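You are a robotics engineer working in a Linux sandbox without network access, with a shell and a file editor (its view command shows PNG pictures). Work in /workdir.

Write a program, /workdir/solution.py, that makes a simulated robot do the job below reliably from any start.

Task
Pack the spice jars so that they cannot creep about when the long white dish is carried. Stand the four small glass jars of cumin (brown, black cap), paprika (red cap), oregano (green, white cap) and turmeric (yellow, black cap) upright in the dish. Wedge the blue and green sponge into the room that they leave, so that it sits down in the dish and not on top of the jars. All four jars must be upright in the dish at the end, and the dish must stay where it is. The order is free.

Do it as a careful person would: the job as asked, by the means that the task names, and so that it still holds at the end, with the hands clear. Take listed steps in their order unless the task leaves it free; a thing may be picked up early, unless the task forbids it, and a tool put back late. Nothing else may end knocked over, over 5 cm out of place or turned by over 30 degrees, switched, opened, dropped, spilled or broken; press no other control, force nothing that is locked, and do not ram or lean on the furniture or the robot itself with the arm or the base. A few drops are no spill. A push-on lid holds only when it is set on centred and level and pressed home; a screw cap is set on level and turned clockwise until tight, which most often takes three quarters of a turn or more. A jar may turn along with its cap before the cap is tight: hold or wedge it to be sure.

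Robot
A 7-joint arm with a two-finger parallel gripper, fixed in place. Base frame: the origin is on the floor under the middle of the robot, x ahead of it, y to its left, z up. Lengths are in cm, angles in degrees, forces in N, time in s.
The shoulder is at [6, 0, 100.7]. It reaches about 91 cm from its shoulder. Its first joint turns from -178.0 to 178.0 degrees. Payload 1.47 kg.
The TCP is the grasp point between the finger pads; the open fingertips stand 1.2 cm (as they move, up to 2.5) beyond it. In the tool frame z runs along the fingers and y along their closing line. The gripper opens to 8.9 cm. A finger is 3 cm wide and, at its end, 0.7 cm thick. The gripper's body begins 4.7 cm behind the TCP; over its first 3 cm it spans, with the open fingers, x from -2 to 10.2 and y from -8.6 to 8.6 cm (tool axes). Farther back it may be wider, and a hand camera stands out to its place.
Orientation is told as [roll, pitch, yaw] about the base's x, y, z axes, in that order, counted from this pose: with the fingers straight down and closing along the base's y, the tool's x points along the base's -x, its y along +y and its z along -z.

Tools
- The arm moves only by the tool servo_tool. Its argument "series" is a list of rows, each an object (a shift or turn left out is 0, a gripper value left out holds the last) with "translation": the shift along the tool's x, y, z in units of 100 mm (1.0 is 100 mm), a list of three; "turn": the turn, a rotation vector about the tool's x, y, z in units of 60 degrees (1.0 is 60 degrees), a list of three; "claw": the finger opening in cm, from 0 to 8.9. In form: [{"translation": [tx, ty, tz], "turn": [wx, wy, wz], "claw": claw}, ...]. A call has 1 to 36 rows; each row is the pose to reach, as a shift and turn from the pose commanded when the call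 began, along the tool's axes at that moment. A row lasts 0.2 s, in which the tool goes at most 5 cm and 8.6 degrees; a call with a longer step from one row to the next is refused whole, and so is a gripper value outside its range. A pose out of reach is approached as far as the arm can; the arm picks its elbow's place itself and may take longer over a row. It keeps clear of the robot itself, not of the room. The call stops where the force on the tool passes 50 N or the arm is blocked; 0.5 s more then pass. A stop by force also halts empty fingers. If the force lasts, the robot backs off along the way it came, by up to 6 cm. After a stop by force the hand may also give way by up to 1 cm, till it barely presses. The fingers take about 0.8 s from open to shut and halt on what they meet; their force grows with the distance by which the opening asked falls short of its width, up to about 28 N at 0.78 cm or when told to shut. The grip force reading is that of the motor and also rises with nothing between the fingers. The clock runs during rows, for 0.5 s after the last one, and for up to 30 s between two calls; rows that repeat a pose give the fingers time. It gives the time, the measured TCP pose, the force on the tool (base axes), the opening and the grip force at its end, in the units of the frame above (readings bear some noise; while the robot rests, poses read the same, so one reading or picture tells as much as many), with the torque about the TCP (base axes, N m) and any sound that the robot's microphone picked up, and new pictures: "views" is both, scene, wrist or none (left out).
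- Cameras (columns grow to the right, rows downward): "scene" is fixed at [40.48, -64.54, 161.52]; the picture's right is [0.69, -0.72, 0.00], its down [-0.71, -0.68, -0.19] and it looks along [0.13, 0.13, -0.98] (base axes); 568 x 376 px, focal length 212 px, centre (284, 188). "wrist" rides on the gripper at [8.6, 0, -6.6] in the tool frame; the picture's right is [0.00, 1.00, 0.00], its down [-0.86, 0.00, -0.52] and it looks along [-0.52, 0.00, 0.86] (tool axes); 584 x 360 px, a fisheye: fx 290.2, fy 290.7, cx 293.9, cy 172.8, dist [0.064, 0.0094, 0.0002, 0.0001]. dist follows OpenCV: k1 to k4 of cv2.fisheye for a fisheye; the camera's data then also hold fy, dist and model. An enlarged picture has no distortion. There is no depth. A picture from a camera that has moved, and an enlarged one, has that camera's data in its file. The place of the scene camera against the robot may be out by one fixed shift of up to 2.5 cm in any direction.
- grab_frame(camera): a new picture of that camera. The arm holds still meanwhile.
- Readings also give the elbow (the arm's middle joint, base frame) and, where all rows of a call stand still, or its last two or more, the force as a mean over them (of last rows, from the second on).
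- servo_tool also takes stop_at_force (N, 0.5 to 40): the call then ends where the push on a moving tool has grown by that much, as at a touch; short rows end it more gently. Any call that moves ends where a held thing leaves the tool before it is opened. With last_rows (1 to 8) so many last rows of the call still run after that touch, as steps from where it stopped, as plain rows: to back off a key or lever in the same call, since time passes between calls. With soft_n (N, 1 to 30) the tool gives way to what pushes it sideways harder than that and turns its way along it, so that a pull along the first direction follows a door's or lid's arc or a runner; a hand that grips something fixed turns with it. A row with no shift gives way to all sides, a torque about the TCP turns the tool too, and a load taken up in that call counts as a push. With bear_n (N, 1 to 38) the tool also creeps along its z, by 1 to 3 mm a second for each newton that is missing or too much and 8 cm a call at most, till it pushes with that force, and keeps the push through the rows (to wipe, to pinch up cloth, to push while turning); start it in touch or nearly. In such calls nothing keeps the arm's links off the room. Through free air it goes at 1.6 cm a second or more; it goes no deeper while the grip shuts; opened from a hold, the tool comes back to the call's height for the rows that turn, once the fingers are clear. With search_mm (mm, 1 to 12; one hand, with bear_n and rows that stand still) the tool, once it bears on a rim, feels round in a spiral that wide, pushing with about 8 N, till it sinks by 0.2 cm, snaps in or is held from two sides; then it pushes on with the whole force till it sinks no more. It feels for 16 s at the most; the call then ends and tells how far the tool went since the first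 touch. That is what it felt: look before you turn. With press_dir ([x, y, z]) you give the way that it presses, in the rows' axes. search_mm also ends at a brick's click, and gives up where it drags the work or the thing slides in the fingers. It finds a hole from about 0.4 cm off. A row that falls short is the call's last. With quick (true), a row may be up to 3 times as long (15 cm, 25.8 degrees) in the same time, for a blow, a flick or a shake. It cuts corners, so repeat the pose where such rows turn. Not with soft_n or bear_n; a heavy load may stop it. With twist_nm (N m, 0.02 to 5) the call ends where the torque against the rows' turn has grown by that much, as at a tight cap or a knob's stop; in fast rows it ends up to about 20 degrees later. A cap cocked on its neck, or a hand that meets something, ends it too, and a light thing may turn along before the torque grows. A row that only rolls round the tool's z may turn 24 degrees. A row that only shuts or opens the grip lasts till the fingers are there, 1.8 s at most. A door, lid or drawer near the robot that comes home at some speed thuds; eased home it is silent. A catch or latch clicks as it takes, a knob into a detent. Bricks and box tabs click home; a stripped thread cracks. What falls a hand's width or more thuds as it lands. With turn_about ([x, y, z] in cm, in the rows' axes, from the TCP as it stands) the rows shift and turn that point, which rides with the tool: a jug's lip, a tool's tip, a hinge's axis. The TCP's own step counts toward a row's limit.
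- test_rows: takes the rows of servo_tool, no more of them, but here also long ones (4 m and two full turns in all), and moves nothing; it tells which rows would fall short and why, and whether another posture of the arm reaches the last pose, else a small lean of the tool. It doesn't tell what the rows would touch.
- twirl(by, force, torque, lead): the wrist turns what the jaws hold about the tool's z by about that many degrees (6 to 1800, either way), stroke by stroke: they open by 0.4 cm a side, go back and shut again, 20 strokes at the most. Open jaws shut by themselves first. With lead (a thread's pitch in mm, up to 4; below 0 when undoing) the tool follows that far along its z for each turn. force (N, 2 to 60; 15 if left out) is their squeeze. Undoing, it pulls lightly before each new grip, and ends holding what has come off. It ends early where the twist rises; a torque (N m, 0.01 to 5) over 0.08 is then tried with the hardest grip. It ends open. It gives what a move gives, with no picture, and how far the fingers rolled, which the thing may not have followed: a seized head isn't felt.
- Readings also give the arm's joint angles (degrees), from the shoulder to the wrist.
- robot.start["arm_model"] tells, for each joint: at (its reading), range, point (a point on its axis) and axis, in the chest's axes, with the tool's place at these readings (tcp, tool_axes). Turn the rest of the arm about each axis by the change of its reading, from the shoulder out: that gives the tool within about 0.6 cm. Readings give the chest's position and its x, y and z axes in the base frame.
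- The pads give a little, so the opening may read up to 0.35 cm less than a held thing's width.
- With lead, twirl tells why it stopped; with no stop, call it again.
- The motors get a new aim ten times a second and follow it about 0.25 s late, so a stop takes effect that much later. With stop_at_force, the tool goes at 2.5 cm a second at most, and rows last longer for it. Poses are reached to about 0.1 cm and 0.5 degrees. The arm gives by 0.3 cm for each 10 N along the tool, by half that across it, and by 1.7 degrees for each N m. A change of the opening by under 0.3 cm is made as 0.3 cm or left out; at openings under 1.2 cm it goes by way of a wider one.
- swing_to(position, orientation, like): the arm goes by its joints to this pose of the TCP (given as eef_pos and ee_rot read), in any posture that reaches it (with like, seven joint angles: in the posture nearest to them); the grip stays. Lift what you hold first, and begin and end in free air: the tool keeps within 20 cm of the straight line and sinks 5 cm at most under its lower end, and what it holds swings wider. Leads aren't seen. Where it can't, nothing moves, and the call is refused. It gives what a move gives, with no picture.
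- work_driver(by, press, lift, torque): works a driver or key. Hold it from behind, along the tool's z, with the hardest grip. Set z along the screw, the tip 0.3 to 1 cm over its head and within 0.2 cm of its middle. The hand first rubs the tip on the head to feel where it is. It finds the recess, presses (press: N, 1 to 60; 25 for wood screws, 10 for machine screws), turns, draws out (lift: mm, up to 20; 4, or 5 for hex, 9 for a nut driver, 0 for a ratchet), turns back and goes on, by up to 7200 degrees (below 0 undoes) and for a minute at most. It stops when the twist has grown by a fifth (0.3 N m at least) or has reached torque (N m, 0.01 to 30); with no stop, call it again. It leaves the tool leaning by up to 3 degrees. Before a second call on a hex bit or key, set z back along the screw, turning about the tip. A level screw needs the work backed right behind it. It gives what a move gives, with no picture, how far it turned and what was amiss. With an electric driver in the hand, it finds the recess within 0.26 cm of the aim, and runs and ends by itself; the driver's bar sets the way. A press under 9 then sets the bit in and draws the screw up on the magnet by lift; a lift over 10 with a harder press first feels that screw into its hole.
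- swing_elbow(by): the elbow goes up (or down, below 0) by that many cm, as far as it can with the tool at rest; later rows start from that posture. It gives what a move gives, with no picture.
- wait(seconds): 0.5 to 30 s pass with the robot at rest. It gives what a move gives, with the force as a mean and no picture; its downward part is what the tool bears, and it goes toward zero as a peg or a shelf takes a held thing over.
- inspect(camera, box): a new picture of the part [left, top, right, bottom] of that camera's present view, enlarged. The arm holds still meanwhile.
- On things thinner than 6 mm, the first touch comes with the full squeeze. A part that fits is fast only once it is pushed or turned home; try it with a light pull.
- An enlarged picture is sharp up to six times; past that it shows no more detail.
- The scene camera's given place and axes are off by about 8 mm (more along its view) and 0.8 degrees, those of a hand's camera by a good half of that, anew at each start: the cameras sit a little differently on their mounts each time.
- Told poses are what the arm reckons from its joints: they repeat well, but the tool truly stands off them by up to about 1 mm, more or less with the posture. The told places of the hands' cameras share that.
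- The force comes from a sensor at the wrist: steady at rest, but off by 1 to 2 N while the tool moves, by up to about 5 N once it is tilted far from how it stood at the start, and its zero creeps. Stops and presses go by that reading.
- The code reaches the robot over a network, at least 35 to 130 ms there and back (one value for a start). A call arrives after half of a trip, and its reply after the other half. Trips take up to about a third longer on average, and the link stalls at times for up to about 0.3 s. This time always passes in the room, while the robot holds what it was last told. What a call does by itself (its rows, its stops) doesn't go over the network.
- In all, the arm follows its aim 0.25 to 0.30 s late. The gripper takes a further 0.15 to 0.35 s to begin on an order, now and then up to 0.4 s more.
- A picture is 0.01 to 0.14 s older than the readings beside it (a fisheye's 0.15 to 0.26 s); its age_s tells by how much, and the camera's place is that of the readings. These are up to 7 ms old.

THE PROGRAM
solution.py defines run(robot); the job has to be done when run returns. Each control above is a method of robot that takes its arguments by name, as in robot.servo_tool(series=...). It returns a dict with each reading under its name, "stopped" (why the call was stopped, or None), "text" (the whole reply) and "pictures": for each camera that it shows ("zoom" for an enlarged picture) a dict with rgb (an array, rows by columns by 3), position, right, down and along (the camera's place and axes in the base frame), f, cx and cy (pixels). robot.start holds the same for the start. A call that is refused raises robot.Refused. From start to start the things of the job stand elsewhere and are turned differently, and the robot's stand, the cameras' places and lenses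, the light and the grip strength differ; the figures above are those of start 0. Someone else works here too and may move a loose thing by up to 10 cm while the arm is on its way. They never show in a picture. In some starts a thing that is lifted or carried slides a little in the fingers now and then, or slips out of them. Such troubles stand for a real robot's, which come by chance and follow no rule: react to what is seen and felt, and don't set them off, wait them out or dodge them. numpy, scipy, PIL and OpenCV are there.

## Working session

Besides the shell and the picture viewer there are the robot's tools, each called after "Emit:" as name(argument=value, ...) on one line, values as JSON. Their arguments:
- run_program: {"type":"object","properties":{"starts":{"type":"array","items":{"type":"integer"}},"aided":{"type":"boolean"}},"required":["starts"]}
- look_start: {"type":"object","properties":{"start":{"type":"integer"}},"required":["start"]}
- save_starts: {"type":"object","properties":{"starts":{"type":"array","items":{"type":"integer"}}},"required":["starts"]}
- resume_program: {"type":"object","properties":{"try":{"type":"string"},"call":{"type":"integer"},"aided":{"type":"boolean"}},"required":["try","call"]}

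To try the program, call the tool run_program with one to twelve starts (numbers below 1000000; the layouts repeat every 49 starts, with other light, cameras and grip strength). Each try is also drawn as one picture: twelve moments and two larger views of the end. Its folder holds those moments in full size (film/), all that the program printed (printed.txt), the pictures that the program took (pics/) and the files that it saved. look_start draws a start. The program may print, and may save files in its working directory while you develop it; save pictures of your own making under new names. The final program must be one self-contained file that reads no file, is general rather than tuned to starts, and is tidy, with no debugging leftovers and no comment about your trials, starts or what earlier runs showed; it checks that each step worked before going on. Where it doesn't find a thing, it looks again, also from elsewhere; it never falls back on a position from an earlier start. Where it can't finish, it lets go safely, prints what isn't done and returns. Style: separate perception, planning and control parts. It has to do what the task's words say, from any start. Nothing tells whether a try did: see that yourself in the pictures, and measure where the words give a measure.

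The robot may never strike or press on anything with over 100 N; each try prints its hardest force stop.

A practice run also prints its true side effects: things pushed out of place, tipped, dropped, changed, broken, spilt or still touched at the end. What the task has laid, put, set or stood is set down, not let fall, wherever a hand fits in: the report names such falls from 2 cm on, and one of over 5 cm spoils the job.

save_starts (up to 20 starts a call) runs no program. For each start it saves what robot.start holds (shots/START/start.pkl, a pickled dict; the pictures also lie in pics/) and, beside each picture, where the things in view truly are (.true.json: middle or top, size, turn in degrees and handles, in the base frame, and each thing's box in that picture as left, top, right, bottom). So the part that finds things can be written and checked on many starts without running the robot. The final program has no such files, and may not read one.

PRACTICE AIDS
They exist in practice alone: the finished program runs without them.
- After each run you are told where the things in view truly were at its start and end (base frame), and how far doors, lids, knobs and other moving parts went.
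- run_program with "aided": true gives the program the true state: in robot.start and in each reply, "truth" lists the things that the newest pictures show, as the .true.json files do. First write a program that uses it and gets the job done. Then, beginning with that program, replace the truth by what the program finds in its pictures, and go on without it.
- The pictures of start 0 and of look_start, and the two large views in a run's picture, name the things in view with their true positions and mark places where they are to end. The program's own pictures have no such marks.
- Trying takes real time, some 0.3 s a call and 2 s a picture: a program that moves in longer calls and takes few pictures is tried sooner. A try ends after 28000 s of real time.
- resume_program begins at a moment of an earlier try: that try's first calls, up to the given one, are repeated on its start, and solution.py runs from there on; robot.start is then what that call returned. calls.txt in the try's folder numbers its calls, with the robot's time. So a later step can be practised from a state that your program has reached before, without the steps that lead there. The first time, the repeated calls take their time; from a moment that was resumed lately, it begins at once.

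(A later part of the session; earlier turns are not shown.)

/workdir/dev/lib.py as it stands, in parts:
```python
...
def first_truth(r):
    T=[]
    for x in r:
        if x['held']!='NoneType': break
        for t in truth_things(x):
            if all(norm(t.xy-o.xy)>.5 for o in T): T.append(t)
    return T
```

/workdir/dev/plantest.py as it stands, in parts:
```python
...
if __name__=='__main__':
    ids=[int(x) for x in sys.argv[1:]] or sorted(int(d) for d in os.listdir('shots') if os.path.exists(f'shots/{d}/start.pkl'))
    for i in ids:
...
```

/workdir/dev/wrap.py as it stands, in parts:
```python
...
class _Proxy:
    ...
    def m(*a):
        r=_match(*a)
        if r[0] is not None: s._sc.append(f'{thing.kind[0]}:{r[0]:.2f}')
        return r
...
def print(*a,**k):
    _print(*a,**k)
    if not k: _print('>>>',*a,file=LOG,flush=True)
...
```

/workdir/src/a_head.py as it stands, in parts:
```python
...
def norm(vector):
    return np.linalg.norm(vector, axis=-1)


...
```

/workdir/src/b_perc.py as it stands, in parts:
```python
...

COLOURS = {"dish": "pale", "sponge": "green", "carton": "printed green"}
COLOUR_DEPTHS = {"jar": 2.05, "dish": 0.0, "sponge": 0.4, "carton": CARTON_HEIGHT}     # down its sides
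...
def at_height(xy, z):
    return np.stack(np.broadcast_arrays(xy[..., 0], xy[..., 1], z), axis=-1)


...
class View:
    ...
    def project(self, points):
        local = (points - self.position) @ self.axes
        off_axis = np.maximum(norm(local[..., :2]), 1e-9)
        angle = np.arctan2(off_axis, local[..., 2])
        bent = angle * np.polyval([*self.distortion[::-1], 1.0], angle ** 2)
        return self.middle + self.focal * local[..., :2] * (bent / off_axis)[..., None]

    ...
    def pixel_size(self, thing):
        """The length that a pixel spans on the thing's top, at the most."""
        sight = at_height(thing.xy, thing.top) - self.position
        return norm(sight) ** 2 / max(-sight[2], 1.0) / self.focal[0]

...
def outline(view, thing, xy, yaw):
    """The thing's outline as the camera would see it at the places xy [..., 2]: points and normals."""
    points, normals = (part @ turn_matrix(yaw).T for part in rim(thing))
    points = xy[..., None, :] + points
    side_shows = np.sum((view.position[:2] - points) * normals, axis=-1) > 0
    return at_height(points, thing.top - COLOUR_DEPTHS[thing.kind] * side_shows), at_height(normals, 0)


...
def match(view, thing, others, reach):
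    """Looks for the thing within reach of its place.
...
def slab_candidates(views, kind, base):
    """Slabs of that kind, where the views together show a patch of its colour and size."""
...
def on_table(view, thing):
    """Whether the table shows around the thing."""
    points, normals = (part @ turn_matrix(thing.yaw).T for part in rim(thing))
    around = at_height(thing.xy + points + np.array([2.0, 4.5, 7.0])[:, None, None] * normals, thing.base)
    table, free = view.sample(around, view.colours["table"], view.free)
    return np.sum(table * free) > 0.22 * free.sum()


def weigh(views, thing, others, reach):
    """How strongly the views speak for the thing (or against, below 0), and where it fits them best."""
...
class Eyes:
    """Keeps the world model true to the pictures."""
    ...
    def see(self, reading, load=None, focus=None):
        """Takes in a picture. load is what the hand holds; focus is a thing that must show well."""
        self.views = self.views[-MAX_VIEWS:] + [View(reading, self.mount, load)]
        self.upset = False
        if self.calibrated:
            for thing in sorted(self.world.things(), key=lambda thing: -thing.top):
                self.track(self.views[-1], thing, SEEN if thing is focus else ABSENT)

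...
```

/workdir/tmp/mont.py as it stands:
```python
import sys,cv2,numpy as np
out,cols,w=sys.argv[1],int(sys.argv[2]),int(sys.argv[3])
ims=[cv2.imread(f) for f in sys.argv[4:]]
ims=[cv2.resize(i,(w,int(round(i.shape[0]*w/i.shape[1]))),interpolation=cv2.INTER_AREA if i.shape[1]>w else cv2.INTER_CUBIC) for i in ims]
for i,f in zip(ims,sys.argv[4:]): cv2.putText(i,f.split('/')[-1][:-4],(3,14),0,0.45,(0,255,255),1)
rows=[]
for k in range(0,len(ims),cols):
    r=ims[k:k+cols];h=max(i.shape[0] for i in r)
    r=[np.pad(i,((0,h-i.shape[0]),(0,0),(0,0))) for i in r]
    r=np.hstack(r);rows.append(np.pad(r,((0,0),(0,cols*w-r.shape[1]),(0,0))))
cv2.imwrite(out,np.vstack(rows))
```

```bash
cd /workdir && cut -c1-230 runs/014_start2/dev.log | sed -n 28,125p
```

```text
CAL [-0.22  0.18 -0.06] [-0.14 -0.27  0.01] 91.0 j0.20 j0.12 j0.24 j0.23 d0.15/0.1 s0.15/0.5 c75.08/-89.5
FIND [('jar', [45.4, 47.5]), ('jar', [74.0, 0.3]), ('jar', [64.6, 44.7]), ('jar', [83.6, 12.0]), ('dish', [74.6, 29.8]), ('sponge', [62.4, 10.1]), ('carton', [56.8, -68.5])]
  #15 t48 servo n17 p[42.24, 43.63, 121.57] g8.88 gf0.1 F[0.3, 0.2, -0.2] e129  
see 12 j0.30 j0.12 j0.19 j0.23 d0.25/0.0 s0.15/0.5 | unch ['j', 'j', 'c', 's', 'd']  j:1.00 j:0.74 d:1.00 0.1s
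  #16 t51 servo n9 p[66.66, 26.13, 111.12] g8.88 gf0.0 F[0.1, -0.4, -0.1] e128  
see 13 j0.30 j0.12 j0.26 j0.20 d0.16/-0.0 s0.15/0.5 c75.08/-89.5 | unch ['j', 'c', 's']  j:0.89 j:1.00 d:1.00 0.1s
  #17 t53 servo n7 p[57.41, 9.17, 114.11] g8.88 gf0.0 F[0.3, 0.2, -0.4] e128  
see 14 j0.30 j0.17 j0.26 j0.20 d0.16/0.0 s0.19/0.7 c75.08/-89.5 | unch ['c']  j:1.00 s:1.00 d:1.00 0.1s
  #18 t57 servo n18 p[49.73, -59.2, 115.56] g8.88 gf0.0 F[0.1, -0.3, -0.2] e126  
see 15 j0.30 j0.17 j0.26 j0.20 d0.16/0.0 s0.19/0.7 | unch ['c'] UPSET c:0.03 0.0s
  #19 t60 servo n13 p[39.9, -45.5, 119.04] g8.88 gf0.0 F[-0.1, -0.2, -0.5] e122  
see 16 j0.30 j0.17 j0.26 j0.20 d0.16/0.0 s0.19/0.7 | unch ['c'] UPSET c:0.28 0.0s
  #20 t65 servo n22 p[39.56, -45.74, 119.03] g8.88 gf0.1 F[0.2, -0.4, -0.1] e124  
see 17 j0.30 j0.17 j0.26 j0.20 d0.16/0.0 s0.19/0.7 | unch ['c'] UPSET c:0.20 0.0s
drop carton [ 56.75 -68.47]
FIND [('jar', [45.4, 47.4]), ('jar', [73.9, 0.3]), ('jar', [64.6, 44.7]), ('jar', [83.5, 12.1]), ('dish', [74.6, 29.7]), ('sponge', [62.4, 10.0])]
FIND [('jar', [45.4, 47.4]), ('jar', [73.9, 0.3]), ('jar', [64.6, 44.7]), ('jar', [83.5, 12.1]), ('dish', [74.6, 29.7]), ('sponge', [62.4, 10.0])]
STATE [] dish [74.56 29.74] 50.0  False
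== pack jar [83.5 12.1 98.6  8.9 48. ] -> [83.2 36.2 99.  25.1 48. ] cost 8.2 0.3s
  #21 t82 servo n21 p[73.78, 10.59, 107.57] g7.59 gf0.2 F[0.0, 0.1, -0.3] e125  
see 18 j0.30 j0.17 j0.26 j0.28 d0.18/0.0 s0.19/0.7 | unch []  j:1.00 d:1.00 0.0s
  #22 t88 servo n27 p[83.48, 12.08, 98.63] g7.59 gf0.0 F[0.0, -0.1, -0.5] e117  
drop jar [83.48 12.03]
  #23 t90 servo n3 p[83.52, 12.06, 98.62] g4.55 gf27.4 F[0.6, 0.4, 0.0] e117  
  #24 t91 servo n4 p[83.53, 12.0, 101.85] g4.55 gf27.6 F[0.4, -0.2, -1.3] e117  
  #25 t92 servo n5 p[82.69, 23.76, 101.79] g4.55 gf27.6 F[-0.5, -0.5, -2.2] e115  
  #26 t94 servo n2 p[82.47, 27.4, 101.84] g4.55 gf27.5 F[0.0, -0.3, -1.5] e114  
  #27 t94 servo n1 p[82.33, 28.61, 101.83] g4.55 gf27.4 F[0.8, -0.2, -1.5] e114  
  #28 t95 servo n1 p[82.24, 29.84, 101.84] g4.55 gf28.0 F[-0.2, -0.1, -1.5] e114  
  #29 t96 servo n1 p[82.17, 31.02, 101.78] g4.55 gf27.5 F[-0.5, -0.1, -1.8] e114  
  #30 t97 servo n1 p[82.06, 32.25, 101.86] g4.55 gf27.9 F[-0.3, -0.2, -1.7] e113  
  #31 t98 servo n1 p[82.0, 33.31, 101.84] g4.55 gf28.5 F[-0.2, 0.0, -1.6] e113  
  #32 t99 servo n1 p[81.91, 34.6, 101.81] g4.55 gf27.8 F[-0.1, 0.2, -2.0] e112  
  #33 t100 servo n1 p[81.85, 35.74, 101.74] g4.55 gf28.0 F[0.2, 0.0, -1.4] e110  
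  #34 t101 servo n2 p[81.87, 35.75, 101.79] g4.55 gf27.9 F[0.2, 0.0, -1.1] e110  
see 19 j0.30 j0.17 j0.26 d0.18/0.0 s0.19/0.7 | unch []   0.0s
   INHAND spice jar [-1.75 -0.    1.77] dz -2.49 tilt 0 
  #35 t105 servo n17 p[81.87, 35.81, 99.03] g4.55 gf28.3 F[-0.1, -0.1, 0.2] e109 stopped in row 16: the force on the tool changed by as much as was asked; the commanded pose now lies on the r 
  #36 t106 servo n1 p[81.85, 35.78, 99.15] g4.55 gf27.9 F[-0.3, -0.2, -1.6] e109  
  #37 t107 servo n6 p[82.79, 35.86, 99.11] g4.55 gf28.0 F[0.0, 0.2, -1.4] e106  
  #38 t109 servo n5 p[82.79, 35.84, 99.02] g4.55 gf27.9 F[0.2, 0.0, 0.3] e106 stopped in row 4: the force on the tool changed by as much as was asked; the commanded pose now lies on the ro 
  #39 t110 servo n3 p[82.79, 35.84, 99.02] g5.28 gf0.1 F[-0.2, 0.0, 0.0] e106  
  #40 t111 servo n4 p[80.14, 34.51, 101.57] g5.28 gf0.0 F[-0.2, -0.3, -0.1] e107  
  #41 t113 servo n4 p[74.14, 31.8, 107.41] g5.28 gf0.1 F[-0.3, -0.1, -0.7] e111  
  #42 t114 servo n5 p[66.99, 27.64, 114.68] g8.88 gf0.0 F[0.1, -0.1, -0.3] e116  
see 20 j0.30 j0.17 j0.24 j0.22 d0.14/0.0 s0.19/0.7 | unch []  j:1.00 j:1.00 j:0.87 d:0.99 0.1s
STATE [[-9.92, -2.39]] dish [74.57 29.76] 50.0  False
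== pack jar [64.6 44.7 98.6 37.3 30. ] -> [77.1 36.7 99.   7.3 30. ] cost 11.7 0.8s
  #43 t117 servo n6 p[60.5, 41.55, 107.53] g7.59 gf0.0 F[-0.2, 0.0, -0.1] e114  
see 21 j0.30 j0.17 j0.25 j0.22 d0.17/0.1 s0.19/0.7 | unch []  j:1.00 j:1.00 d:1.00 0.1s
  #44 t122 servo n21 p[64.62, 44.69, 98.56] g7.59 gf0.0 F[0.0, 0.0, 0.0] e110  
drop jar [64.67 44.66]
  #45 t124 servo n3 p[64.62, 44.68, 98.58] g4.55 gf27.3 F[0.0, 0.2, -0.2] e111  
  #46 t126 servo n4 p[64.67, 44.58, 101.85] g3.83 gf16.3 F[1.0, 0.4, 1.6] e111 stopped in row 4: the held thing left the tool; the commanded pose is now the measured one 
>>> Moving the jar: it slipped; trying anew.
  #47 t127 servo n19 p[64.65, 44.56, 101.86] g3.83 gf26.6 F[0.0, -0.2, 0.1] e111 stopped in row 3: the force on the tool changed by as much as was asked; the commanded pose now lies on the ro 
  #48 t128 servo n3 p[64.65, 44.56, 101.86] g5.35 gf0.1 F[-0.3, -0.1, -0.2] e111  
  #49 t130 servo n4 p[63.5, 43.7, 104.5] g5.35 gf0.0 F[-0.1, -0.2, -0.3] e113  
  #50 t131 servo n2 p[62.1, 42.63, 107.43] g5.35 gf0.0 F[0.0, 0.0, -0.3] e114  
  #51 t133 servo n6 p[57.89, 39.6, 120.43] g8.84 gf0.1 F[-0.1, 0.0, 0.1] e119  
see 22 j0.30 j0.17 j0.21 j0.15 d0.13/0.1 s0.19/0.7 | unch []  j:1.00 j:0.91 d:1.00 0.1s
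STATE [[-9.89, -2.37]] dish [74.62 29.77] 49.9  False
== pack jar [64.7 44.5 98.6 37.1 30. ] -> [77.2 36.7 99.   7.3 30. ] cost 11.8 0.8s
  #52 t135 servo n5 p[60.61, 41.39, 107.53] g7.56 gf0.0 F[-0.2, -0.3, -0.2] e114  
see 23 j0.30 j0.17 j0.21 j0.22 d0.16/0.1 s0.19/0.7 | unch []  j:1.00 j:1.00 d:1.00 0.1s
  #53 t140 servo n21 p[64.8, 44.44, 98.6] g7.56 gf0.0 F[0.1, -0.1, 0.1] e110  
drop jar [64.81 44.38]
  #54 t142 servo n3 p[64.85, 44.46, 98.58] g4.49 gf27.3 F[0.4, -0.1, 0.0] e110  
  #55 t143 servo n4 p[64.78, 44.44, 101.81] g4.49 gf27.5 F[0.2, -0.3, -1.5] e112  
  #56 t145 servo n5 p[70.24, 39.91, 101.86] g4.49 gf27.8 F[0.5, -0.2, -1.7] e112  
>>> Moving the jar: the arm was stopped; trying anew.
  #57 t149 servo n19 p[70.27, 39.9, 98.6] g4.49 gf27.7 F[0.3, 0.0, -0.1] e111 stopped in row 17: the force on the tool changed by as much as was asked; the commanded pose now lies on the r 
  #58 t150 servo n3 p[70.27, 39.9, 98.59] g5.31 gf0.1 F[0.1, 0.0, -0.1] e111  
  #59 t152 servo n4 p[68.84, 39.3, 101.24] g5.31 gf0.1 F[0.4, -0.4, -0.4] e112  
  #60 t153 servo n3 p[65.58, 37.79, 107.47] g5.31 gf0.1 F[0.4, -0.1, 0.1] e115  
  #61 t154 servo n5 p[62.63, 35.16, 120.12] g8.88 gf0.1 F[0.4, -0.2, -0.1] e118  
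see 24 j0.30 j0.17 j0.22 j0.32 d0.13/0.2 s0.19/0.7 | unch []  j:1.00 j:1.00 d:1.00 0.0s
STATE [[-9.9, -2.37]] dish [74.62 29.77] 49.8  False
== pack jar [70.2 39.7 98.6 31.8 30. ] -> [77.2 36.7 99.   7.3 30. ] cost 11.8 0.7s
  #62 t157 servo n5 p[65.78, 37.08, 107.46] g7.59 gf0.1 F[0.1, 0.0, 0.1] e114  
see 25 j0.30 j0.17 j0.22 j0.22 d0.15/0.2 s0.19/0.7 | unch []  j:1.00 d:0.99 0.0s
  #63 t162 servo n21 p[70.34, 39.8, 98.62] g7.59 gf0.1 F[0.1, 0.2, -0.3] e110  
drop jar [70.32 39.8 ]
  #64 t164 servo n3 p[70.33, 39.79, 98.65] g4.55 gf27.9 F[0.2, -0.7, 0.3] e110  
  #65 t165 servo n4 p[70.31, 39.85, 101.84] g4.55 gf28.7 F[-0.3, -0.2, -1.7] e111  
  #66 t166 servo n2 p[72.5, 38.0, 101.79] g4.55 gf28.3 F[0.2, -0.6, -1.7] e112  
>>> Moving the jar: the arm was stopped; trying anew.
  #67 t169 servo n19 p[72.36, 38.09, 100.15] g4.55 gf27.8 F[-0.9, 0.1, 0.2] e111 stopped in row 10: the force on the tool changed by as much as was asked; the commanded pose now lies on the r 
  #68 t171 servo n3 p[72.45, 38.03, 100.17] g5.31 gf0.1 F[0.5, 0.0, -0.1] e111  
  #69 t172 servo n4 p[71.08, 37.46, 102.75] g5.31 gf0.0 F[0.4, 0.0, -0.1] e112  
  #70 t173 servo n3 p[68.57, 36.31, 107.47] g5.31 gf0.0 F[0.1, -0.2, -0.1] e115  
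  #71 t175 servo n5 p[64.4, 33.65, 120.08] g8.88 gf0.0 F[0.5, -0.4, -0.2] e118  
see 26 j0.30 j0.17 j0.23 d0.12/0.2 s0.19/0.7 | unch ['j'] UPSET j:1.00 j:1.00 j:0.18 d:1.00 0.1s
  #72 t178 servo n13 p[52.58, 26.97, 122.23] g8.88 gf0.0 F[0.2, 0.0, 0.4] e121  
see 27 j0.30 j0.17 j0.23 d0.12/0.2 s0.18/0.7 | unch ['j'] UPSET j:1.00 j:0.30 s:1.00 d:0.96 0.1s
  #73 t183 servo n22 p[52.71, 26.72, 122.16] g8.88 gf0.1 F[0.3, -0.3, -0.3] e124  
see 28 j0.30 j0.17 j0.23 d0.14/0.1 s0.18/0.7 | unch ['j'] UPSET j:0.06 d:1.00 0.0s
drop jar [72.36 38.09]
```

View /workdir/runs/014_start2/film.png

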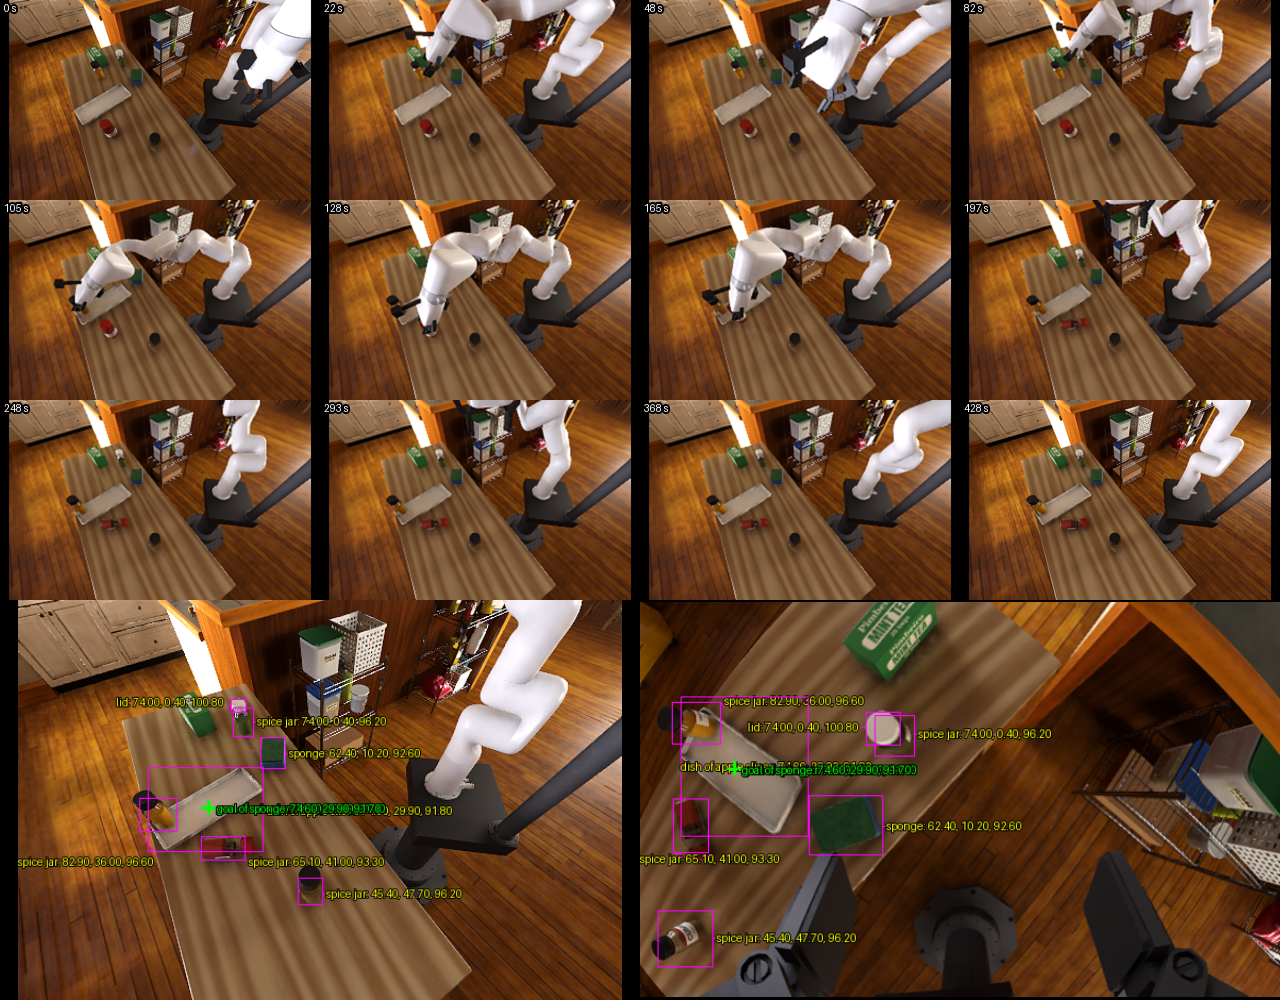

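```bash
cd /workdir && ls runs/014_start2; sed -n 54,68p runs/014_start2/calls.txt | cut -c1-400; python - <<'E'
import pickle
r=pickle.load(open('runs/014_start2/record.pkl','rb'))
for i in (18,19,20,21,23,24,25,26): print(i,r[i]['eef_pos'],r[i]['ee_rot'],r[i]['joint angles'])
print([ (t['name'],t.get('centre'),t.get('yaw')) for t in r[-1]['truth']])
s=pickle.load(open('shots/2/start.pkl','rb'));print([(j['range']) for j in s['arm_model']['joints']] if 'joints' in s['arm_model'] else s['arm_model'])
E
```

```text
calls.txt
dev.log
film
film.png
pics
printed.txt
record.pkl
solution.py
54 141.8 s servo_tool
55 143.2 s servo_tool
56 144.6 s servo_tool
57 148.6 s servo_tool
58 150.2 s servo_tool
59 151.6 s servo_tool
60 152.8 s servo_tool
61 154.4 s servo_tool
62 156.8 s servo_tool
63 161.7 s servo_tool
64 164.0 s servo_tool
65 165.4 s servo_tool
66 166.4 s servo_tool
67 169.0 s servo_tool
68 170.7 s servo_tool
18 [73.78, 10.59, 107.57] [0.2, 47.9, -171.1] [127.8, -31.5, -108.5, 101.1, -62.5, 28.1, 40.7]
19 [81.87, 35.75, 101.79] [0.4, 47.9, -154.3] [175.3, -68.9, -106.0, 53.9, -85.4, 46.4, 29.5]
20 [66.99, 27.64, 114.68] [-0.1, 44.3, -155.6] [143.0, -63.1, -71.3, 92.1, -89.0, 70.8, 40.1]
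21 [60.5, 41.55, 107.53] [0.1, 30.1, -142.6] [165.6, -64.0, -78.9, 81.1, -82.4, 78.9, 34.5]
23 [60.61, 41.39, 107.53] [0.3, 30.1, -142.7] [165.3, -64.0, -78.9, 81.3, -82.5, 78.9, 34.5]
24 [62.63, 35.16, 120.12] [0.0, 42.7, -148.4] [154.4, -57.2, -70.3, 82.2, -82.7, 75.7, 35.4]
25 [65.78, 37.08, 107.46] [0.2, 30.2, -148.3] [164.0, -63.7, -81.4, 75.8, -82.3, 78.4, 32.7]
26 [64.4, 33.65, 120.08] [0.3, 43.6, -150.1] [152.8, -56.0, -72.5, 81.5, -81.9, 73.3, 35.1]
[('spice jar', [65.1, 41.0, 93.3], -77.0), ('slice dish', None, 50.0), ('spice jar', [82.9, 36.0, 96.6], 59.0), ('spice jar', [45.4, 47.7, 96.2], 49.0), ('spice jar', [74.0, 0.4, 96.2], 48.0), ('sponge', [62.4, 10.2, 92.6], None), ('dish of apple slices', [74.6, 29.9, 91.8], 50.0), ('lid', [74.0, 0.4, 100.8], 48.0)]
{'at': [66.06, -19.33, 1.14, 104.69, 0.36, 94.6, -112.79], 'range': [[-175.0, 175.0], [-116.0, 118.0], [-175.0, 175.0], [-3.0, 181.0], [-175.0, 175.0], [-95.0, 178.0], [-175.0, 175.0]], 'point': [[6.0, 0.0, 0.0], [6.0, 0.0, 0.0], [2.06, -8.86, 27.65], [3.98, -4.29, 29.39], [16.94, 26.61, 39.88], [16.94, 26.61, 39.88], [19.89, 33.62, 30.19]], 'axis': [[0.0, 0.0, 1.0], [-0.9139, 0.4058, 0.0], [-0.1343, -0.3025, 0.9436], [-0.9214, 0.3886, -0.0066], [0.3868, 0.9186, 0.0809], [-0.9216, 0.3881, -0.0004], [0.0007, 0.0006, -1.0]], 'slides': [False, False, False, False, False, False, False], 'tcp': [19.9, 33.63, 15.21], 'tool_axes': [[-1.0, 0.0008, -0.0007], [0.0008, 1.0, 0.0006], [0.0007, 0.0006, -1.0]]}
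```

```bash
cd /workdir && python - <<'E'
import pickle,numpy as np
np.set_printoptions(precision=0,suppress=True,linewidth=200)
for n in ('014_start38','014_start9','013_start4'):
    r=pickle.load(open(f'runs/{n}/record.pkl','rb'));print(n)
    for i,x in enumerate(r):
        p=np.array(x['eef_pos'])
        if n=='014_start38' or i>10: print(i,'az',round(np.degrees(np.arctan2(p[1],p[0]-6))),'r',round(np.hypot(p[0]-6,p[1])),'z',round(p[2]),np.array(x['ee_rot']),np.array(x['joint angles']))
E
```

```text
014_start38
0 az -72 r 31 z 138 [ -0.  46. 108.] [-22. -50. -13. 102. -36.  86.  28.]
1 az -36 r 31 z 138 [ -0.  46. 144.] [ -5. -47.  -9. 104. -23.  79.  18.]
2 az 0 r 31 z 138 [   0.   46. -180.] [ 13. -46.  -4. 104. -10.  76.   7.]
3 az 36 r 31 z 138 [  -0.   46. -144.] [ 31. -45.   1. 104.   4.  75.  -3.]
4 az 72 r 31 z 138 [   0.   46. -108.] [ 48. -46.   7. 104.  17.  78. -13.]
5 az -23 r 67 z 113 [  0.  44. 158.] [ -5.  10. -20.  99.   7.  27.  -5.]
6 az -22 r 60 z 115 [  -0.   16. -123.] [-26.  33.  -8.  42.  21. 104. -84.]
7 az -23 r 60 z 115 [ 0. 16. 77.] [ -2.  35. -32.  43.   3. 102.  75.]
8 az -12 r 54 z 107 [ 0. -0. 58.] [ 14.  14. -31.  84.   7.  84. 105.]
9 az -12 r 54 z 107 [  0.  -0. 168.] [  5.  13. -20.  84.   4.  84.  -3.]
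10 az -12 r 46 z 108 [ -0.  40. 168.] [  4. -30. -16. 144. -18.  26.  13.]
11 az -12 r 54 z 107 [ -0.  -0. -82.] [  32.   18.  -55.   84.   15.   85. -120.]
12 az -13 r 49 z 122 [ -0.  31. 167.] [ 30. -23. -33. 106. -19.  62.  13.]
13 az -23 r 68 z 111 [ -0.  44. 156.] [ 20.  15. -47. 100.  22.  27. -14.]
14 az -47 r 58 z 121 [  0.  32. 134.] [ 15.  -4. -59.  92.  -6.  58.   3.]
15 az -47 r 76 z 115 [  0.  53. 133.] [-12.  31. -46.  80.  43.  28. -26.]
16 az -37 r 70 z 108 [ -0.  54. 143.] [  1.  20. -38. 104.  45.   8. -34.]
17 az -26 r 85 z 102 [ -0.  54. 154.] [ -9.  56. -31.  55.  46.  22. -23.]
18 az -25 r 68 z 114 [ -0.  46. 155.] [ 19.  14. -49.  96.  22.  29. -14.]
19 az -4 r 65 z 108 [ -0.  36. 175.] [ 36.  11. -43. 104.  14.  32.  -9.]
20 az -27 r 81 z 102 [ -0.  36. 167.] [-15.  51. -29.  51.  41.  50. -32.]
21 az -25 r 68 z 114 [ -0.  46. 155.] [ 14.  14. -42.  96.  18.  29. -11.]
22 az -47 r 57 z 107 [  0.  36. 134.] [  9. -11. -53. 121. -18.  30.  13.]
23 az -25 r 77 z 102 [ -0.  36. 123.] [  8.  52. -52.  62.  23.  49.  28.]
24 az -25 r 68 z 114 [  0.  46. 156.] [ 16.  14. -45.  97.  20.  28. -13.]
25 az -13 r 49 z 108 [ -0.  30. 167.] [ 27. -24. -35. 129. -22.  42.  16.]
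26 az -22 r 78 z 102 [  0.  30. 153.] [ -2.  49. -38.  56.  31.  53.  -7.]
27 az -25 r 68 z 114 [  0.  46. 155.] [ 16.  14. -45.  96.  19.  29. -12.]
28 az -34 r 57 z 107 [  0.  18. 147.] [ 15.   6. -51. 101.   6.  58.  -4.]
29 az -19 r 70 z 98 [ -0.  18. 130.] [ 12.  44. -46.  68.  24.  62.  21.]
30 az -25 r 68 z 114 [  0.  46. 155.] [ 13.  13. -41.  96.  17.  29. -11.]
31 az -24 r 59 z 117 [  -0.   16. -125.] [-20.  33. -25.  41.  31. 108. -87.]
32 az -25 r 58 z 117 [-0. 16. 75.] [  5.  36. -52.  44.  14. 104.  70.]
014_start9
11 az 57 r 48 z 107 [  0.   0. -13.] [ 114.   -1.  -57.  100.   -0.   81. -110.]
12 az 57 r 44 z 122 [   0.   31. -123.] [ 88. -31. -21. 114. -17.  65.  13.]
13 az 52 r 62 z 121 [  -0.   37. -128.] [ 86.   3. -35.  90.   3.  51.  -2.]
14 az 8 r 46 z 122 [   0.   31. -172.] [ 61. -32. -36. 110. -29.  67.  21.]
15 az 52 r 63 z 108 [   0.   36. -128.] [ 89.   5. -38. 109.   6.  30.  -4.]
16 az 38 r 80 z 102 [   0.   36. -142.] [ 55.  47. -31.  60.  31.  43. -14.]
17 az 37 r 64 z 115 [  -0.   41. -143.] [ 75.   5. -40. 100.   6.  36.  -4.]
18 az 13 r 63 z 107 [  -0.   24. -167.] [ 56.  17. -50.  92.  18.  53. -11.]
19 az 39 r 75 z 102 [  -0.   24. -165.] [ 60.  49. -39.  52.  21.  63.  17.]
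20 az 37 r 64 z 115 [  -0.   41. -143.] [ 81.   6. -46. 100.   7.  36.  -4.]
21 az 8 r 47 z 107 [   0.   24. -172.] [ 62. -28. -44. 126. -29.  54.  22.]
22 az 37 r 71 z 102 [  -0.   24. -121.] [ 62.  37. -42.  72.  41.  61. -43.]
23 az 37 r 64 z 115 [   0.   40. -143.] [ 93.   7. -59.  99.  11.  37.  -7.]
24 az 57 r 46 z 108 [  -0.   18. -123.] [102. -24. -38. 123. -20.  60.  15.]
25 az 35 r 71 z 102 [   0.   18. -111.] [ 52.  46. -42.  55.  43.  77. -53.]
26 az 37 r 64 z 115 [   0.   40. -143.] [ 97.   9. -65.  99.  15.  37. -10.]
27 az 38 r 47 z 108 [  0.  12. 156.] [112. -14. -60. 107. -25.  79.  81.]
28 az 32 r 63 z 98 [   0.   12. -118.] [ 64.  28. -44.  87.  30.  64. -48.]
29 az 37 r 64 z 115 [  -0.   41. -144.] [ 92.   7. -58. 100.  12.  36.  -7.]
30 az 38 r 59 z 117 [  0.  16. -63.] [ 46.  34. -36.  41.  38. 110. -89.]
31 az 36 r 59 z 117 [ -0.  16. 137.] [ 70.  42. -68.  42.  26. 107.  65.]
013_start4
11 az 52 r 45 z 108 [ -0.   0. -18.] [123. -16. -62. 106. -14.  82. -98.]
12 az 51 r 39 z 122 [   0.   31. -128.] [ 80. -39. -17. 119. -18.  68.  14.]
13 az 44 r 60 z 121 [  -0.   34. -136.] [ 79.  -0. -34.  91.  -0.  55.   0.]
14 az 14 r 39 z 114 [  -0.   31. -166.] [ 55. -46. -27. 133. -32.  62.  25.]
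15 az 2 r 66 z 120 [   0.   42. -177.] [ 56.  15. -62.  87.  22.  45. -13.]
16 az 1 r 72 z 108 [   0.   24. -147.] [ 17.  41. -39.  54.  42.  75. -49.]
17 az 38 r 50 z 102 [  -0.   24. -141.] [ 75. -15. -35. 130. -13.  39.   8.]
18 az 32 r 48 z 116 [   0.   31. -148.] [ 67. -26. -28. 118. -19.  55.  13.]
19 az 44 r 65 z 108 [   0.    6. -136.] [ 60.  37. -29.  53.  18.  88.  -8.]
20 az 35 r 54 z 102 [   0.    6. -140.] [ 71.   8. -38. 102.   6.  66. -10.]
21 az 32 r 48 z 117 [   0.   31. -148.] [ 68. -26. -28. 118. -19.  56.  14.]
22 az 2 r 48 z 108 [  -0.   -0. -178.] [ 56.   2. -56.  98.   2.  81.  -1.]
23 az 33 r 51 z 102 [ -0.   0. 144.] [ 81.  10. -52. 101.   8.  73.  63.]
24 az 32 r 48 z 117 [   0.   31. -148.] [ 89. -32. -42. 116. -33.  60.  24.]
25 az 52 r 44 z 108 [   0.    0. -128.] [106. -11. -49. 107.  -9.  81.   7.]
26 az 31 r 55 z 102 [   0.   -0. -171.] [ 81.  27. -64.  89.  25.  80.   6.]
27 az 32 r 48 z 116 [   0.   31. -148.] [ 98. -37. -46. 116. -40.  64.  29.]
28 az 12 r 46 z 108 [  0.   0. 141.] [ 90. -15. -69. 104. -15.  82.  63.]
29 az 23 r 57 z 97 [ -0.   0. 141.] [ 155.  -32. -117.   91.  -30.   75.   81.]
30 az 26 r 54 z 97 [  0.   0. 108.] [ 155.  -24. -119.   99.  -22.   71.  114.]
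31 az 32 r 48 z 116 [   0.   31. -148.] [ 156.   32. -139.  117.   32.   60.  -22.]
32 az 33 r 53 z 117 [ -0.  16. -68.] [ 162.  -22. -120.   68.   -3.   95.  -72.]
33 az 31 r 53 z 117 [  0.  16. 132.] [ 174.  -24. -115.   66.  -39.  105.   96.]
```

```bash
cd /workdir && cat dev/lib.py; cat tmp/det.py; python - <<'E'
import json
for t in json.load(open('shots/2/pics/000_scene.true.json'))['things']: print(t['name'],t.get('centre'),t.get('size'),t.get('yaw'))
E
sed -n 1,28p runs/014_start2/dev.log | cut -c1-200
```

```text
import sys,os,json,pickle,time,glob
def log(*a): print(*a)
exec(''.join(open(f'/workdir/src/{n}.py').read() for n in('a_head','b_perc','c_plan','d_ctrl')))
np.set_printoptions(precision=2,suppress=True,linewidth=170)
def records(pat='runs/0*'):
    for d in sorted(glob.glob(pat+'/record.pkl')):
        r=pickle.load(open(d,'rb'))
        if r: yield d.split('/')[1],r
def sponge_yaw(t):
    c=np.array(t['corners'])[:,:2];e=[c[1]-c[0]+c[2]-c[3],c[2]-c[1]+c[3]-c[0]]
    return float(bearing(max(e,key=norm)))
def truth_things(x):
    out=[]
    for t in x['truth']:
        if 'centre' not in t: continue
        xy=np.array(t['centre'][:2],float);n=t['name']
        if n=='spice jar': out.append(Jar(xy,round((t['centre'][2]-5.2)/.2)*.2))
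        if n=='dish of apple slices': out.append(Slab(xy,91.,t['yaw'],'dish'))
        if n=='tea box': out.append(Slab(xy,91.,t['yaw'],'carton'))
        if n=='sponge': out.append(Slab(xy,t['top_z']-3.2,sponge_yaw(t),'sponge'))
    return out
def first_truth(r):
    T=[]
    for x in r:
        if x['held']!='NoneType': break
        for t in truth_things(x):
            if all(norm(t.xy-o.xy)>.5 for o in T): T.append(t)
    return T
exec(open('dev/lib.py').read())
M=pickle.load(open('tmp/mounts.pkl','rb'))
def err(w,T):
    o=[]
    for t in w.things():
        c=[u for u in T if u.kind==t.kind]
        if not c: o.append(t.kind[0]+'?');continue
        u=min(c,key=lambda u:norm(u.xy-t.xy));o.append(f"{t.kind[0]}{norm(u.xy-t.xy):.2f}"+(f"/{wrap(u.yaw-t.yaw,180):.0f}" if t.kind!='jar' else ''))
    return ' '.join(o)
for name,r in records(sys.argv[1] if len(sys.argv)>1 else 'runs/0*'):
    t0=time.time();T=first_truth(r)
    e=Eyes()
    for x in r[:5]: e.add_view(x)
    e.find(1.2);a=err(e.world,T)
    for x in r[5:12]: e.add_view(x)
    e.calibrate();e.find()
    print(name,a,'|',err(e.world,T),'| z',round(e.world.table_z,2),e.mount[:3]-M[name][:3],round(time.time()-t0))
spice jar [64.7, 44.9, 96.2] [4.6, 4.6, 10.3] -136.0
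slice dish None [25.7, 9.7] 50.0
spice jar [83.7, 12.2, 96.2] [4.6, 4.6, 10.3] 43.0
spice jar [45.4, 47.7, 96.2] [4.6, 4.6, 10.3] 49.0
spice jar [74.0, 0.4, 96.2] [4.6, 4.6, 10.3] 48.0
sponge [62.4, 10.2, 92.6] None None
dish of apple slices [74.6, 29.9, 91.8] [26.5, 10.5, 1.6] 50.0
lid [45.4, 47.7, 100.8] [3.9, 3.9, 1.8] 49.0
  #1 t1 servo n2 p[19.87, 33.57, 123.92] g8.88 gf0.0 F[-0.4, 0.0, -0.5] e130  
  #2 t4 swing n0 p[22.08, 38.82, 124.98] g8.88 gf0.0 F[-0.4, -0.4, 0.2] e130  
  #3 t6 servo n6 p[15.62, 29.72, 137.63] g8.88 gf0.1 F[0.0, -0.3, 0.2] e125  
see 0  | unch []   0.0s
  #4 t8 servo n7 p[31.28, 18.33, 137.64] g8.88 gf0.0 F[-0.1, -0.2, -0.1] e125  
see 1  | unch []   0.0s
  #5 t10 servo n7 p[37.23, -0.0, 137.67] g8.88 gf0.1 F[0.1, 0.1, -0.6] e124  
see 2  | unch []   0.0s
  #6 t12 servo n7 p[31.24, -18.36, 137.62] g8.88 gf0.0 F[0.2, -0.2, -0.2] e124  
see 3  | unch []   0.0s
  #7 t14 servo n7 p[15.6, -29.68, 137.6] g8.88 gf0.1 F[0.0, -0.2, -0.3] e122  
see 4  | unch []   0.0s
FIND [('jar', [46.0, 47.5]), ('jar', [74.8, -0.4]), ('jar', [64.9, 44.5]), ('jar', [84.2, 11.8]), ('dish', [75.7, 29.5]), ('sponge', [62.8, 9.5]), ('carton', [56.4, -69.7])]
  #8 t22 servo n22 p[67.07, 25.77, 113.02] g8.88 gf0.0 F[0.0, -0.3, -0.2] e129  
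see 5 j0.63 j1.10 j0.45 j0.71 d1.15/0.2 s0.80/0.2 c76.32/-88.2 | unch ['j', 'j', 'j', 'j', 'c', 's', 'd']   0.0s
  #9 t25 servo n13 p[61.08, 23.93, 115.0] g8.88 gf0.1 F[-0.1, -0.2, -0.4] e122  
see 6 j0.63 j1.10 j0.45 j0.71 d1.15/0.2 s0.80/0.2 c76.32/-88.2 | unch ['j', 'j', 'j', 'j', 'c', 's', 'd']   0.0s
  #10 t30 servo n22 p[61.56, 22.86, 115.03] g8.88 gf0.1 F[0.2, -0.3, -0.6] e121  
see 7 j0.63 j1.10 j0.45 j0.71 d1.15/0.2 s0.80/0.2 c76.32/-88.2 | unch ['j', 'j', 'j', 'j', 'c', 's', 'd']   0.0s
  #11 t32 servo n9 p[46.0, 47.47, 107.5] g8.88 gf0.0 F[0.1, 0.4, -0.6] e120  
see 8 j0.63 j1.10 j0.45 j0.71 d1.15/0.2 s0.80/0.2 | unch ['j', 'j', 'j', 'j', 'c', 's', 'd']   0.0s
  #12 t36 servo n16 p[46.06, 47.48, 107.53] g8.88 gf0.1 F[-0.5, 0.2, -0.3] e121  
see 9 j0.63 j1.10 j0.45 j0.71 d1.15/0.2 s0.80/0.2 | unch ['j', 'j', 'j', 'j', 'c', 's', 'd']   0.0s
  #13 t39 servo n8 p[41.22, 41.74, 107.47] g8.88 gf0.0 F[0.0, 0.1, -0.3] e130  
see 10 j0.63 j1.10 j0.45 j0.71 d1.15/0.2 s0.80/0.2 | unch ['j', 'j', 'j', 'j', 'c', 's', 'd']   0.0s
  #14 t43 servo n17 p[46.03, 47.51, 107.47] g8.88 gf0.0 F[0.3, -0.3, 0.0] e120  
see 11 j0.63 j1.10 j0.45 j0.71 d1.15/0.2 s0.80/0.2 | unch ['j', 'j', 'j', 'j', 'c', 's', 'd']   0.0s
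CAL [-0.22  0.18 -0.06] [-0.14 -0.27  0.01] 91.0 j0.20 j0.12 j0.24 j0.23 d0.15/0.1 s0.15/0.5 c75.08/-89.5
```

```bash
cd /workdir && python tmp/mont.py tmp/m.png 2 584 $(ls runs/014_start2/pics/*wrist.png | sed -n '2,5p;16,17p') ; cat > tmp/c2.py <<'E'
exec(open('dev/lib.py').read())
r=pickle.load(open('runs/014_start2/record.pkl','rb'))
T=first_truth(r);print([(t.kind,t.xy,t.yaw) for t in T if t.kind=='carton'])
e=Eyes()
for x in r[:5]: e.see(x)
for s in slab_candidates(e.views,'carton',91.):
    ev,b=weigh(e.views,s,[],4.0);ev2,b2=weigh(e.views,b,[],1.2)
    print(s.xy,s.yaw,ev,b.xy,ev2,[(round(v.pixel_size(b),2),match(v,b,[],1.2)[0],on_table(v,b)) for v in e.views])
E
python tmp/c2.py
```

```text
[('carton', array([90.3, -1.3]), -45.0)]
[62.   9.5] 90.0 -1.2097012 [62.   9.5] -1.6379929 [(np.float64(0.35), np.float32(0.118925504), np.True_), (np.float64(0.24), np.float32(0.15633786), np.True_), (np.float64(0.22), np.float32(0.1562642), np.True_), (np.float64(0.29), np.float32(0.1304797), np.True_), (np.float64(0.43), None, np.True_)]
[88.5  1.5] 24.0 -0.76245296 [88.5  1.5] -0.9675044 [(np.float64(0.59), None, np.True_), (np.float64(0.41), np.float32(0.19706297), np.True_), (np.float64(0.35), np.float32(0.21693058), np.True_), (np.float64(0.42), np.float32(0.26850215), np.True_), (np.float64(0.61), None, np.True_)]
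[ 52.  -74.5] 132.0 -0.48608536 [ 52.  -74.5] -0.6760917 [(np.float64(1.03), None, np.False_), (np.float64(0.8), None, np.False_), (np.float64(0.57), None, np.True_), (np.float64(0.41), np.float32(0.1251598), np.True_), (np.float64(0.39), np.float32(0.29874855), np.False_)]
[ 54. -67.] 42.0 -0.11636776 [ 56.37 -69.67] 0.39004564 [(np.float64(0.98), None, np.False_), (np.float64(0.75), None, np.False_), (np.float64(0.53), np.float32(0.63792753), np.True_), (np.float64(0.39), np.float32(0.9188973), np.True_), (np.float64(0.39), np.float32(0.48322088), np.True_)]
```

View /workdir/tmp/m.png

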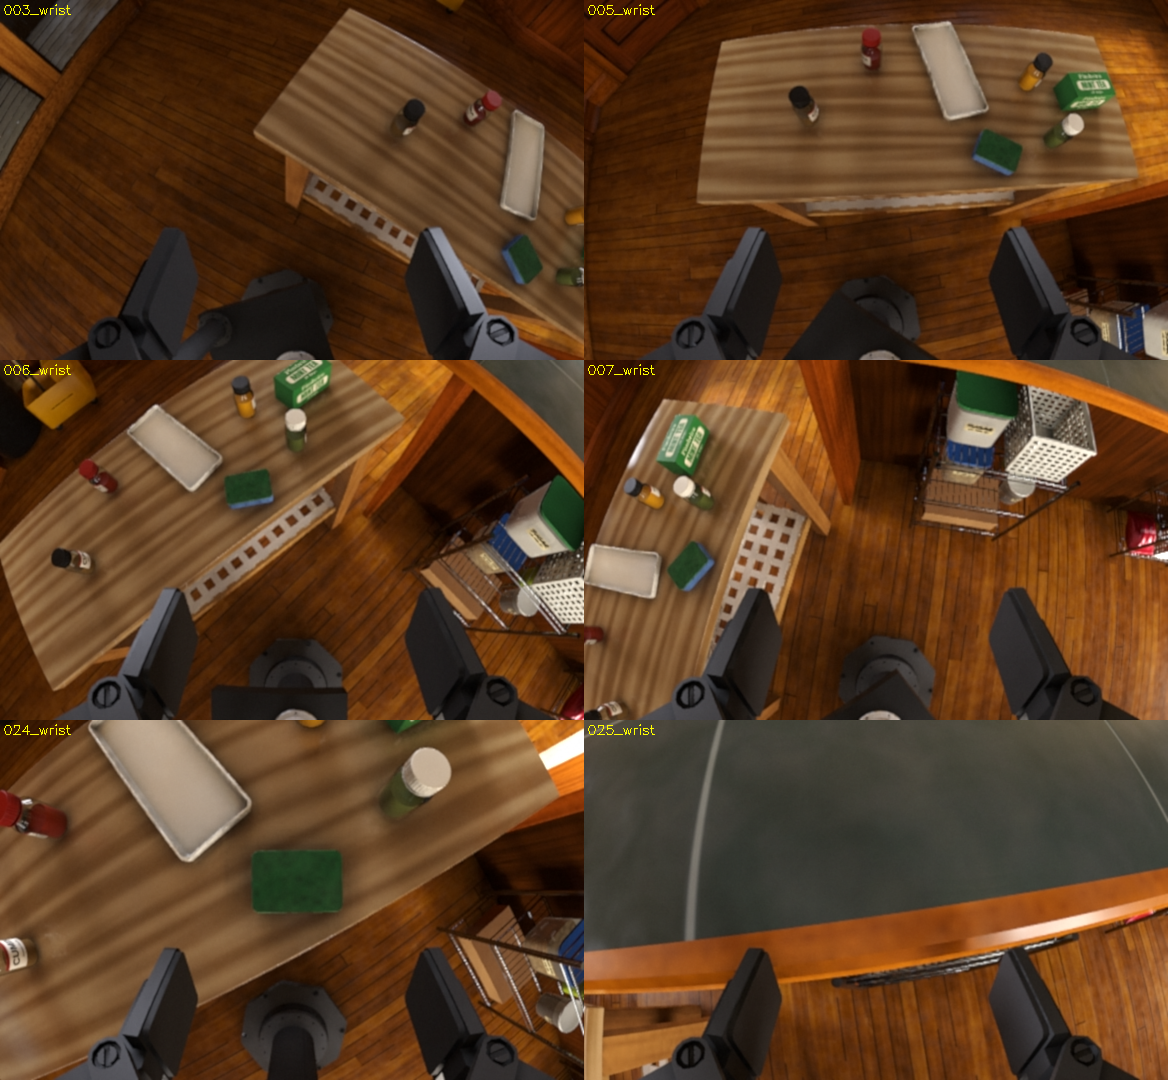

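```bash
cd /workdir && cat > tmp/c3.py <<'E'
exec(open('dev/lib.py').read())
r=pickle.load(open('runs/014_start2/record.pkl','rb'))
T=first_truth(r);c=[t for t in T if t.kind=='carton'][0]
e=Eyes()
for x in r[:5]: e.see(x)
rows=[]
for v in e.views[1:4]:
    p=v.project(at_height(c.xy,95.)).astype(int);x0,y0=np.clip(p-60,0,[464,240])
    im=v.image.copy()
    for q in v.project(outline(v,c,c.xy,c.yaw)[0]): im[int(q[1]+.5)%360,int(q[0]+.5)%584]=(255,0,255)
    rows.append(np.hstack([cv2.resize(a[y0:y0+120,x0:x0+120],None,fx=3,fy=3,interpolation=0) for a in(im,np.dstack([v.colours['green']*255]*3),np.dstack([v.colours['printed green']*255]*3))]))
    print(match(v,c,[t for t in T if t is not c],1.2)[0])
cv2.imwrite('tmp/m.png',np.vstack(rows)[...,::-1])
# layout statistics
import collections
S=collections.defaultdict(list)
for i in sorted(int(d) for d in os.listdir('shots') if os.path.exists(f'shots/{d}/start.pkl')):
    th={}
    for f in glob.glob(f'shots/{i}/pics/*.true.json'):
        for t in json.load(open(f))['things']:
            if 'centre' in t: th[(t['name'],tuple(t['centre']))]=t
    d=[t for t in th.values() if t['name'].startswith('dish')][0]
    for t in th.values():
        S[t['name']].append(round(float(norm(np.subtract(t['centre'],d['centre'])[:2]))))
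for k,v in S.items(): print(k,len(v),min(v),max(v))
E
python tmp/c3.py
```

```text
1.0
1.0
1.0
spice jar 156 10 43
sponge 39 15 33
dish of apple slices 39 0 0
lid 103 10 43
tea box 9 33 42[ WARN:0@0.322] global loadsave.cpp:1063 imwrite_ Unsupported depth image for selected encoder is fallbacked to CV_8U.
```

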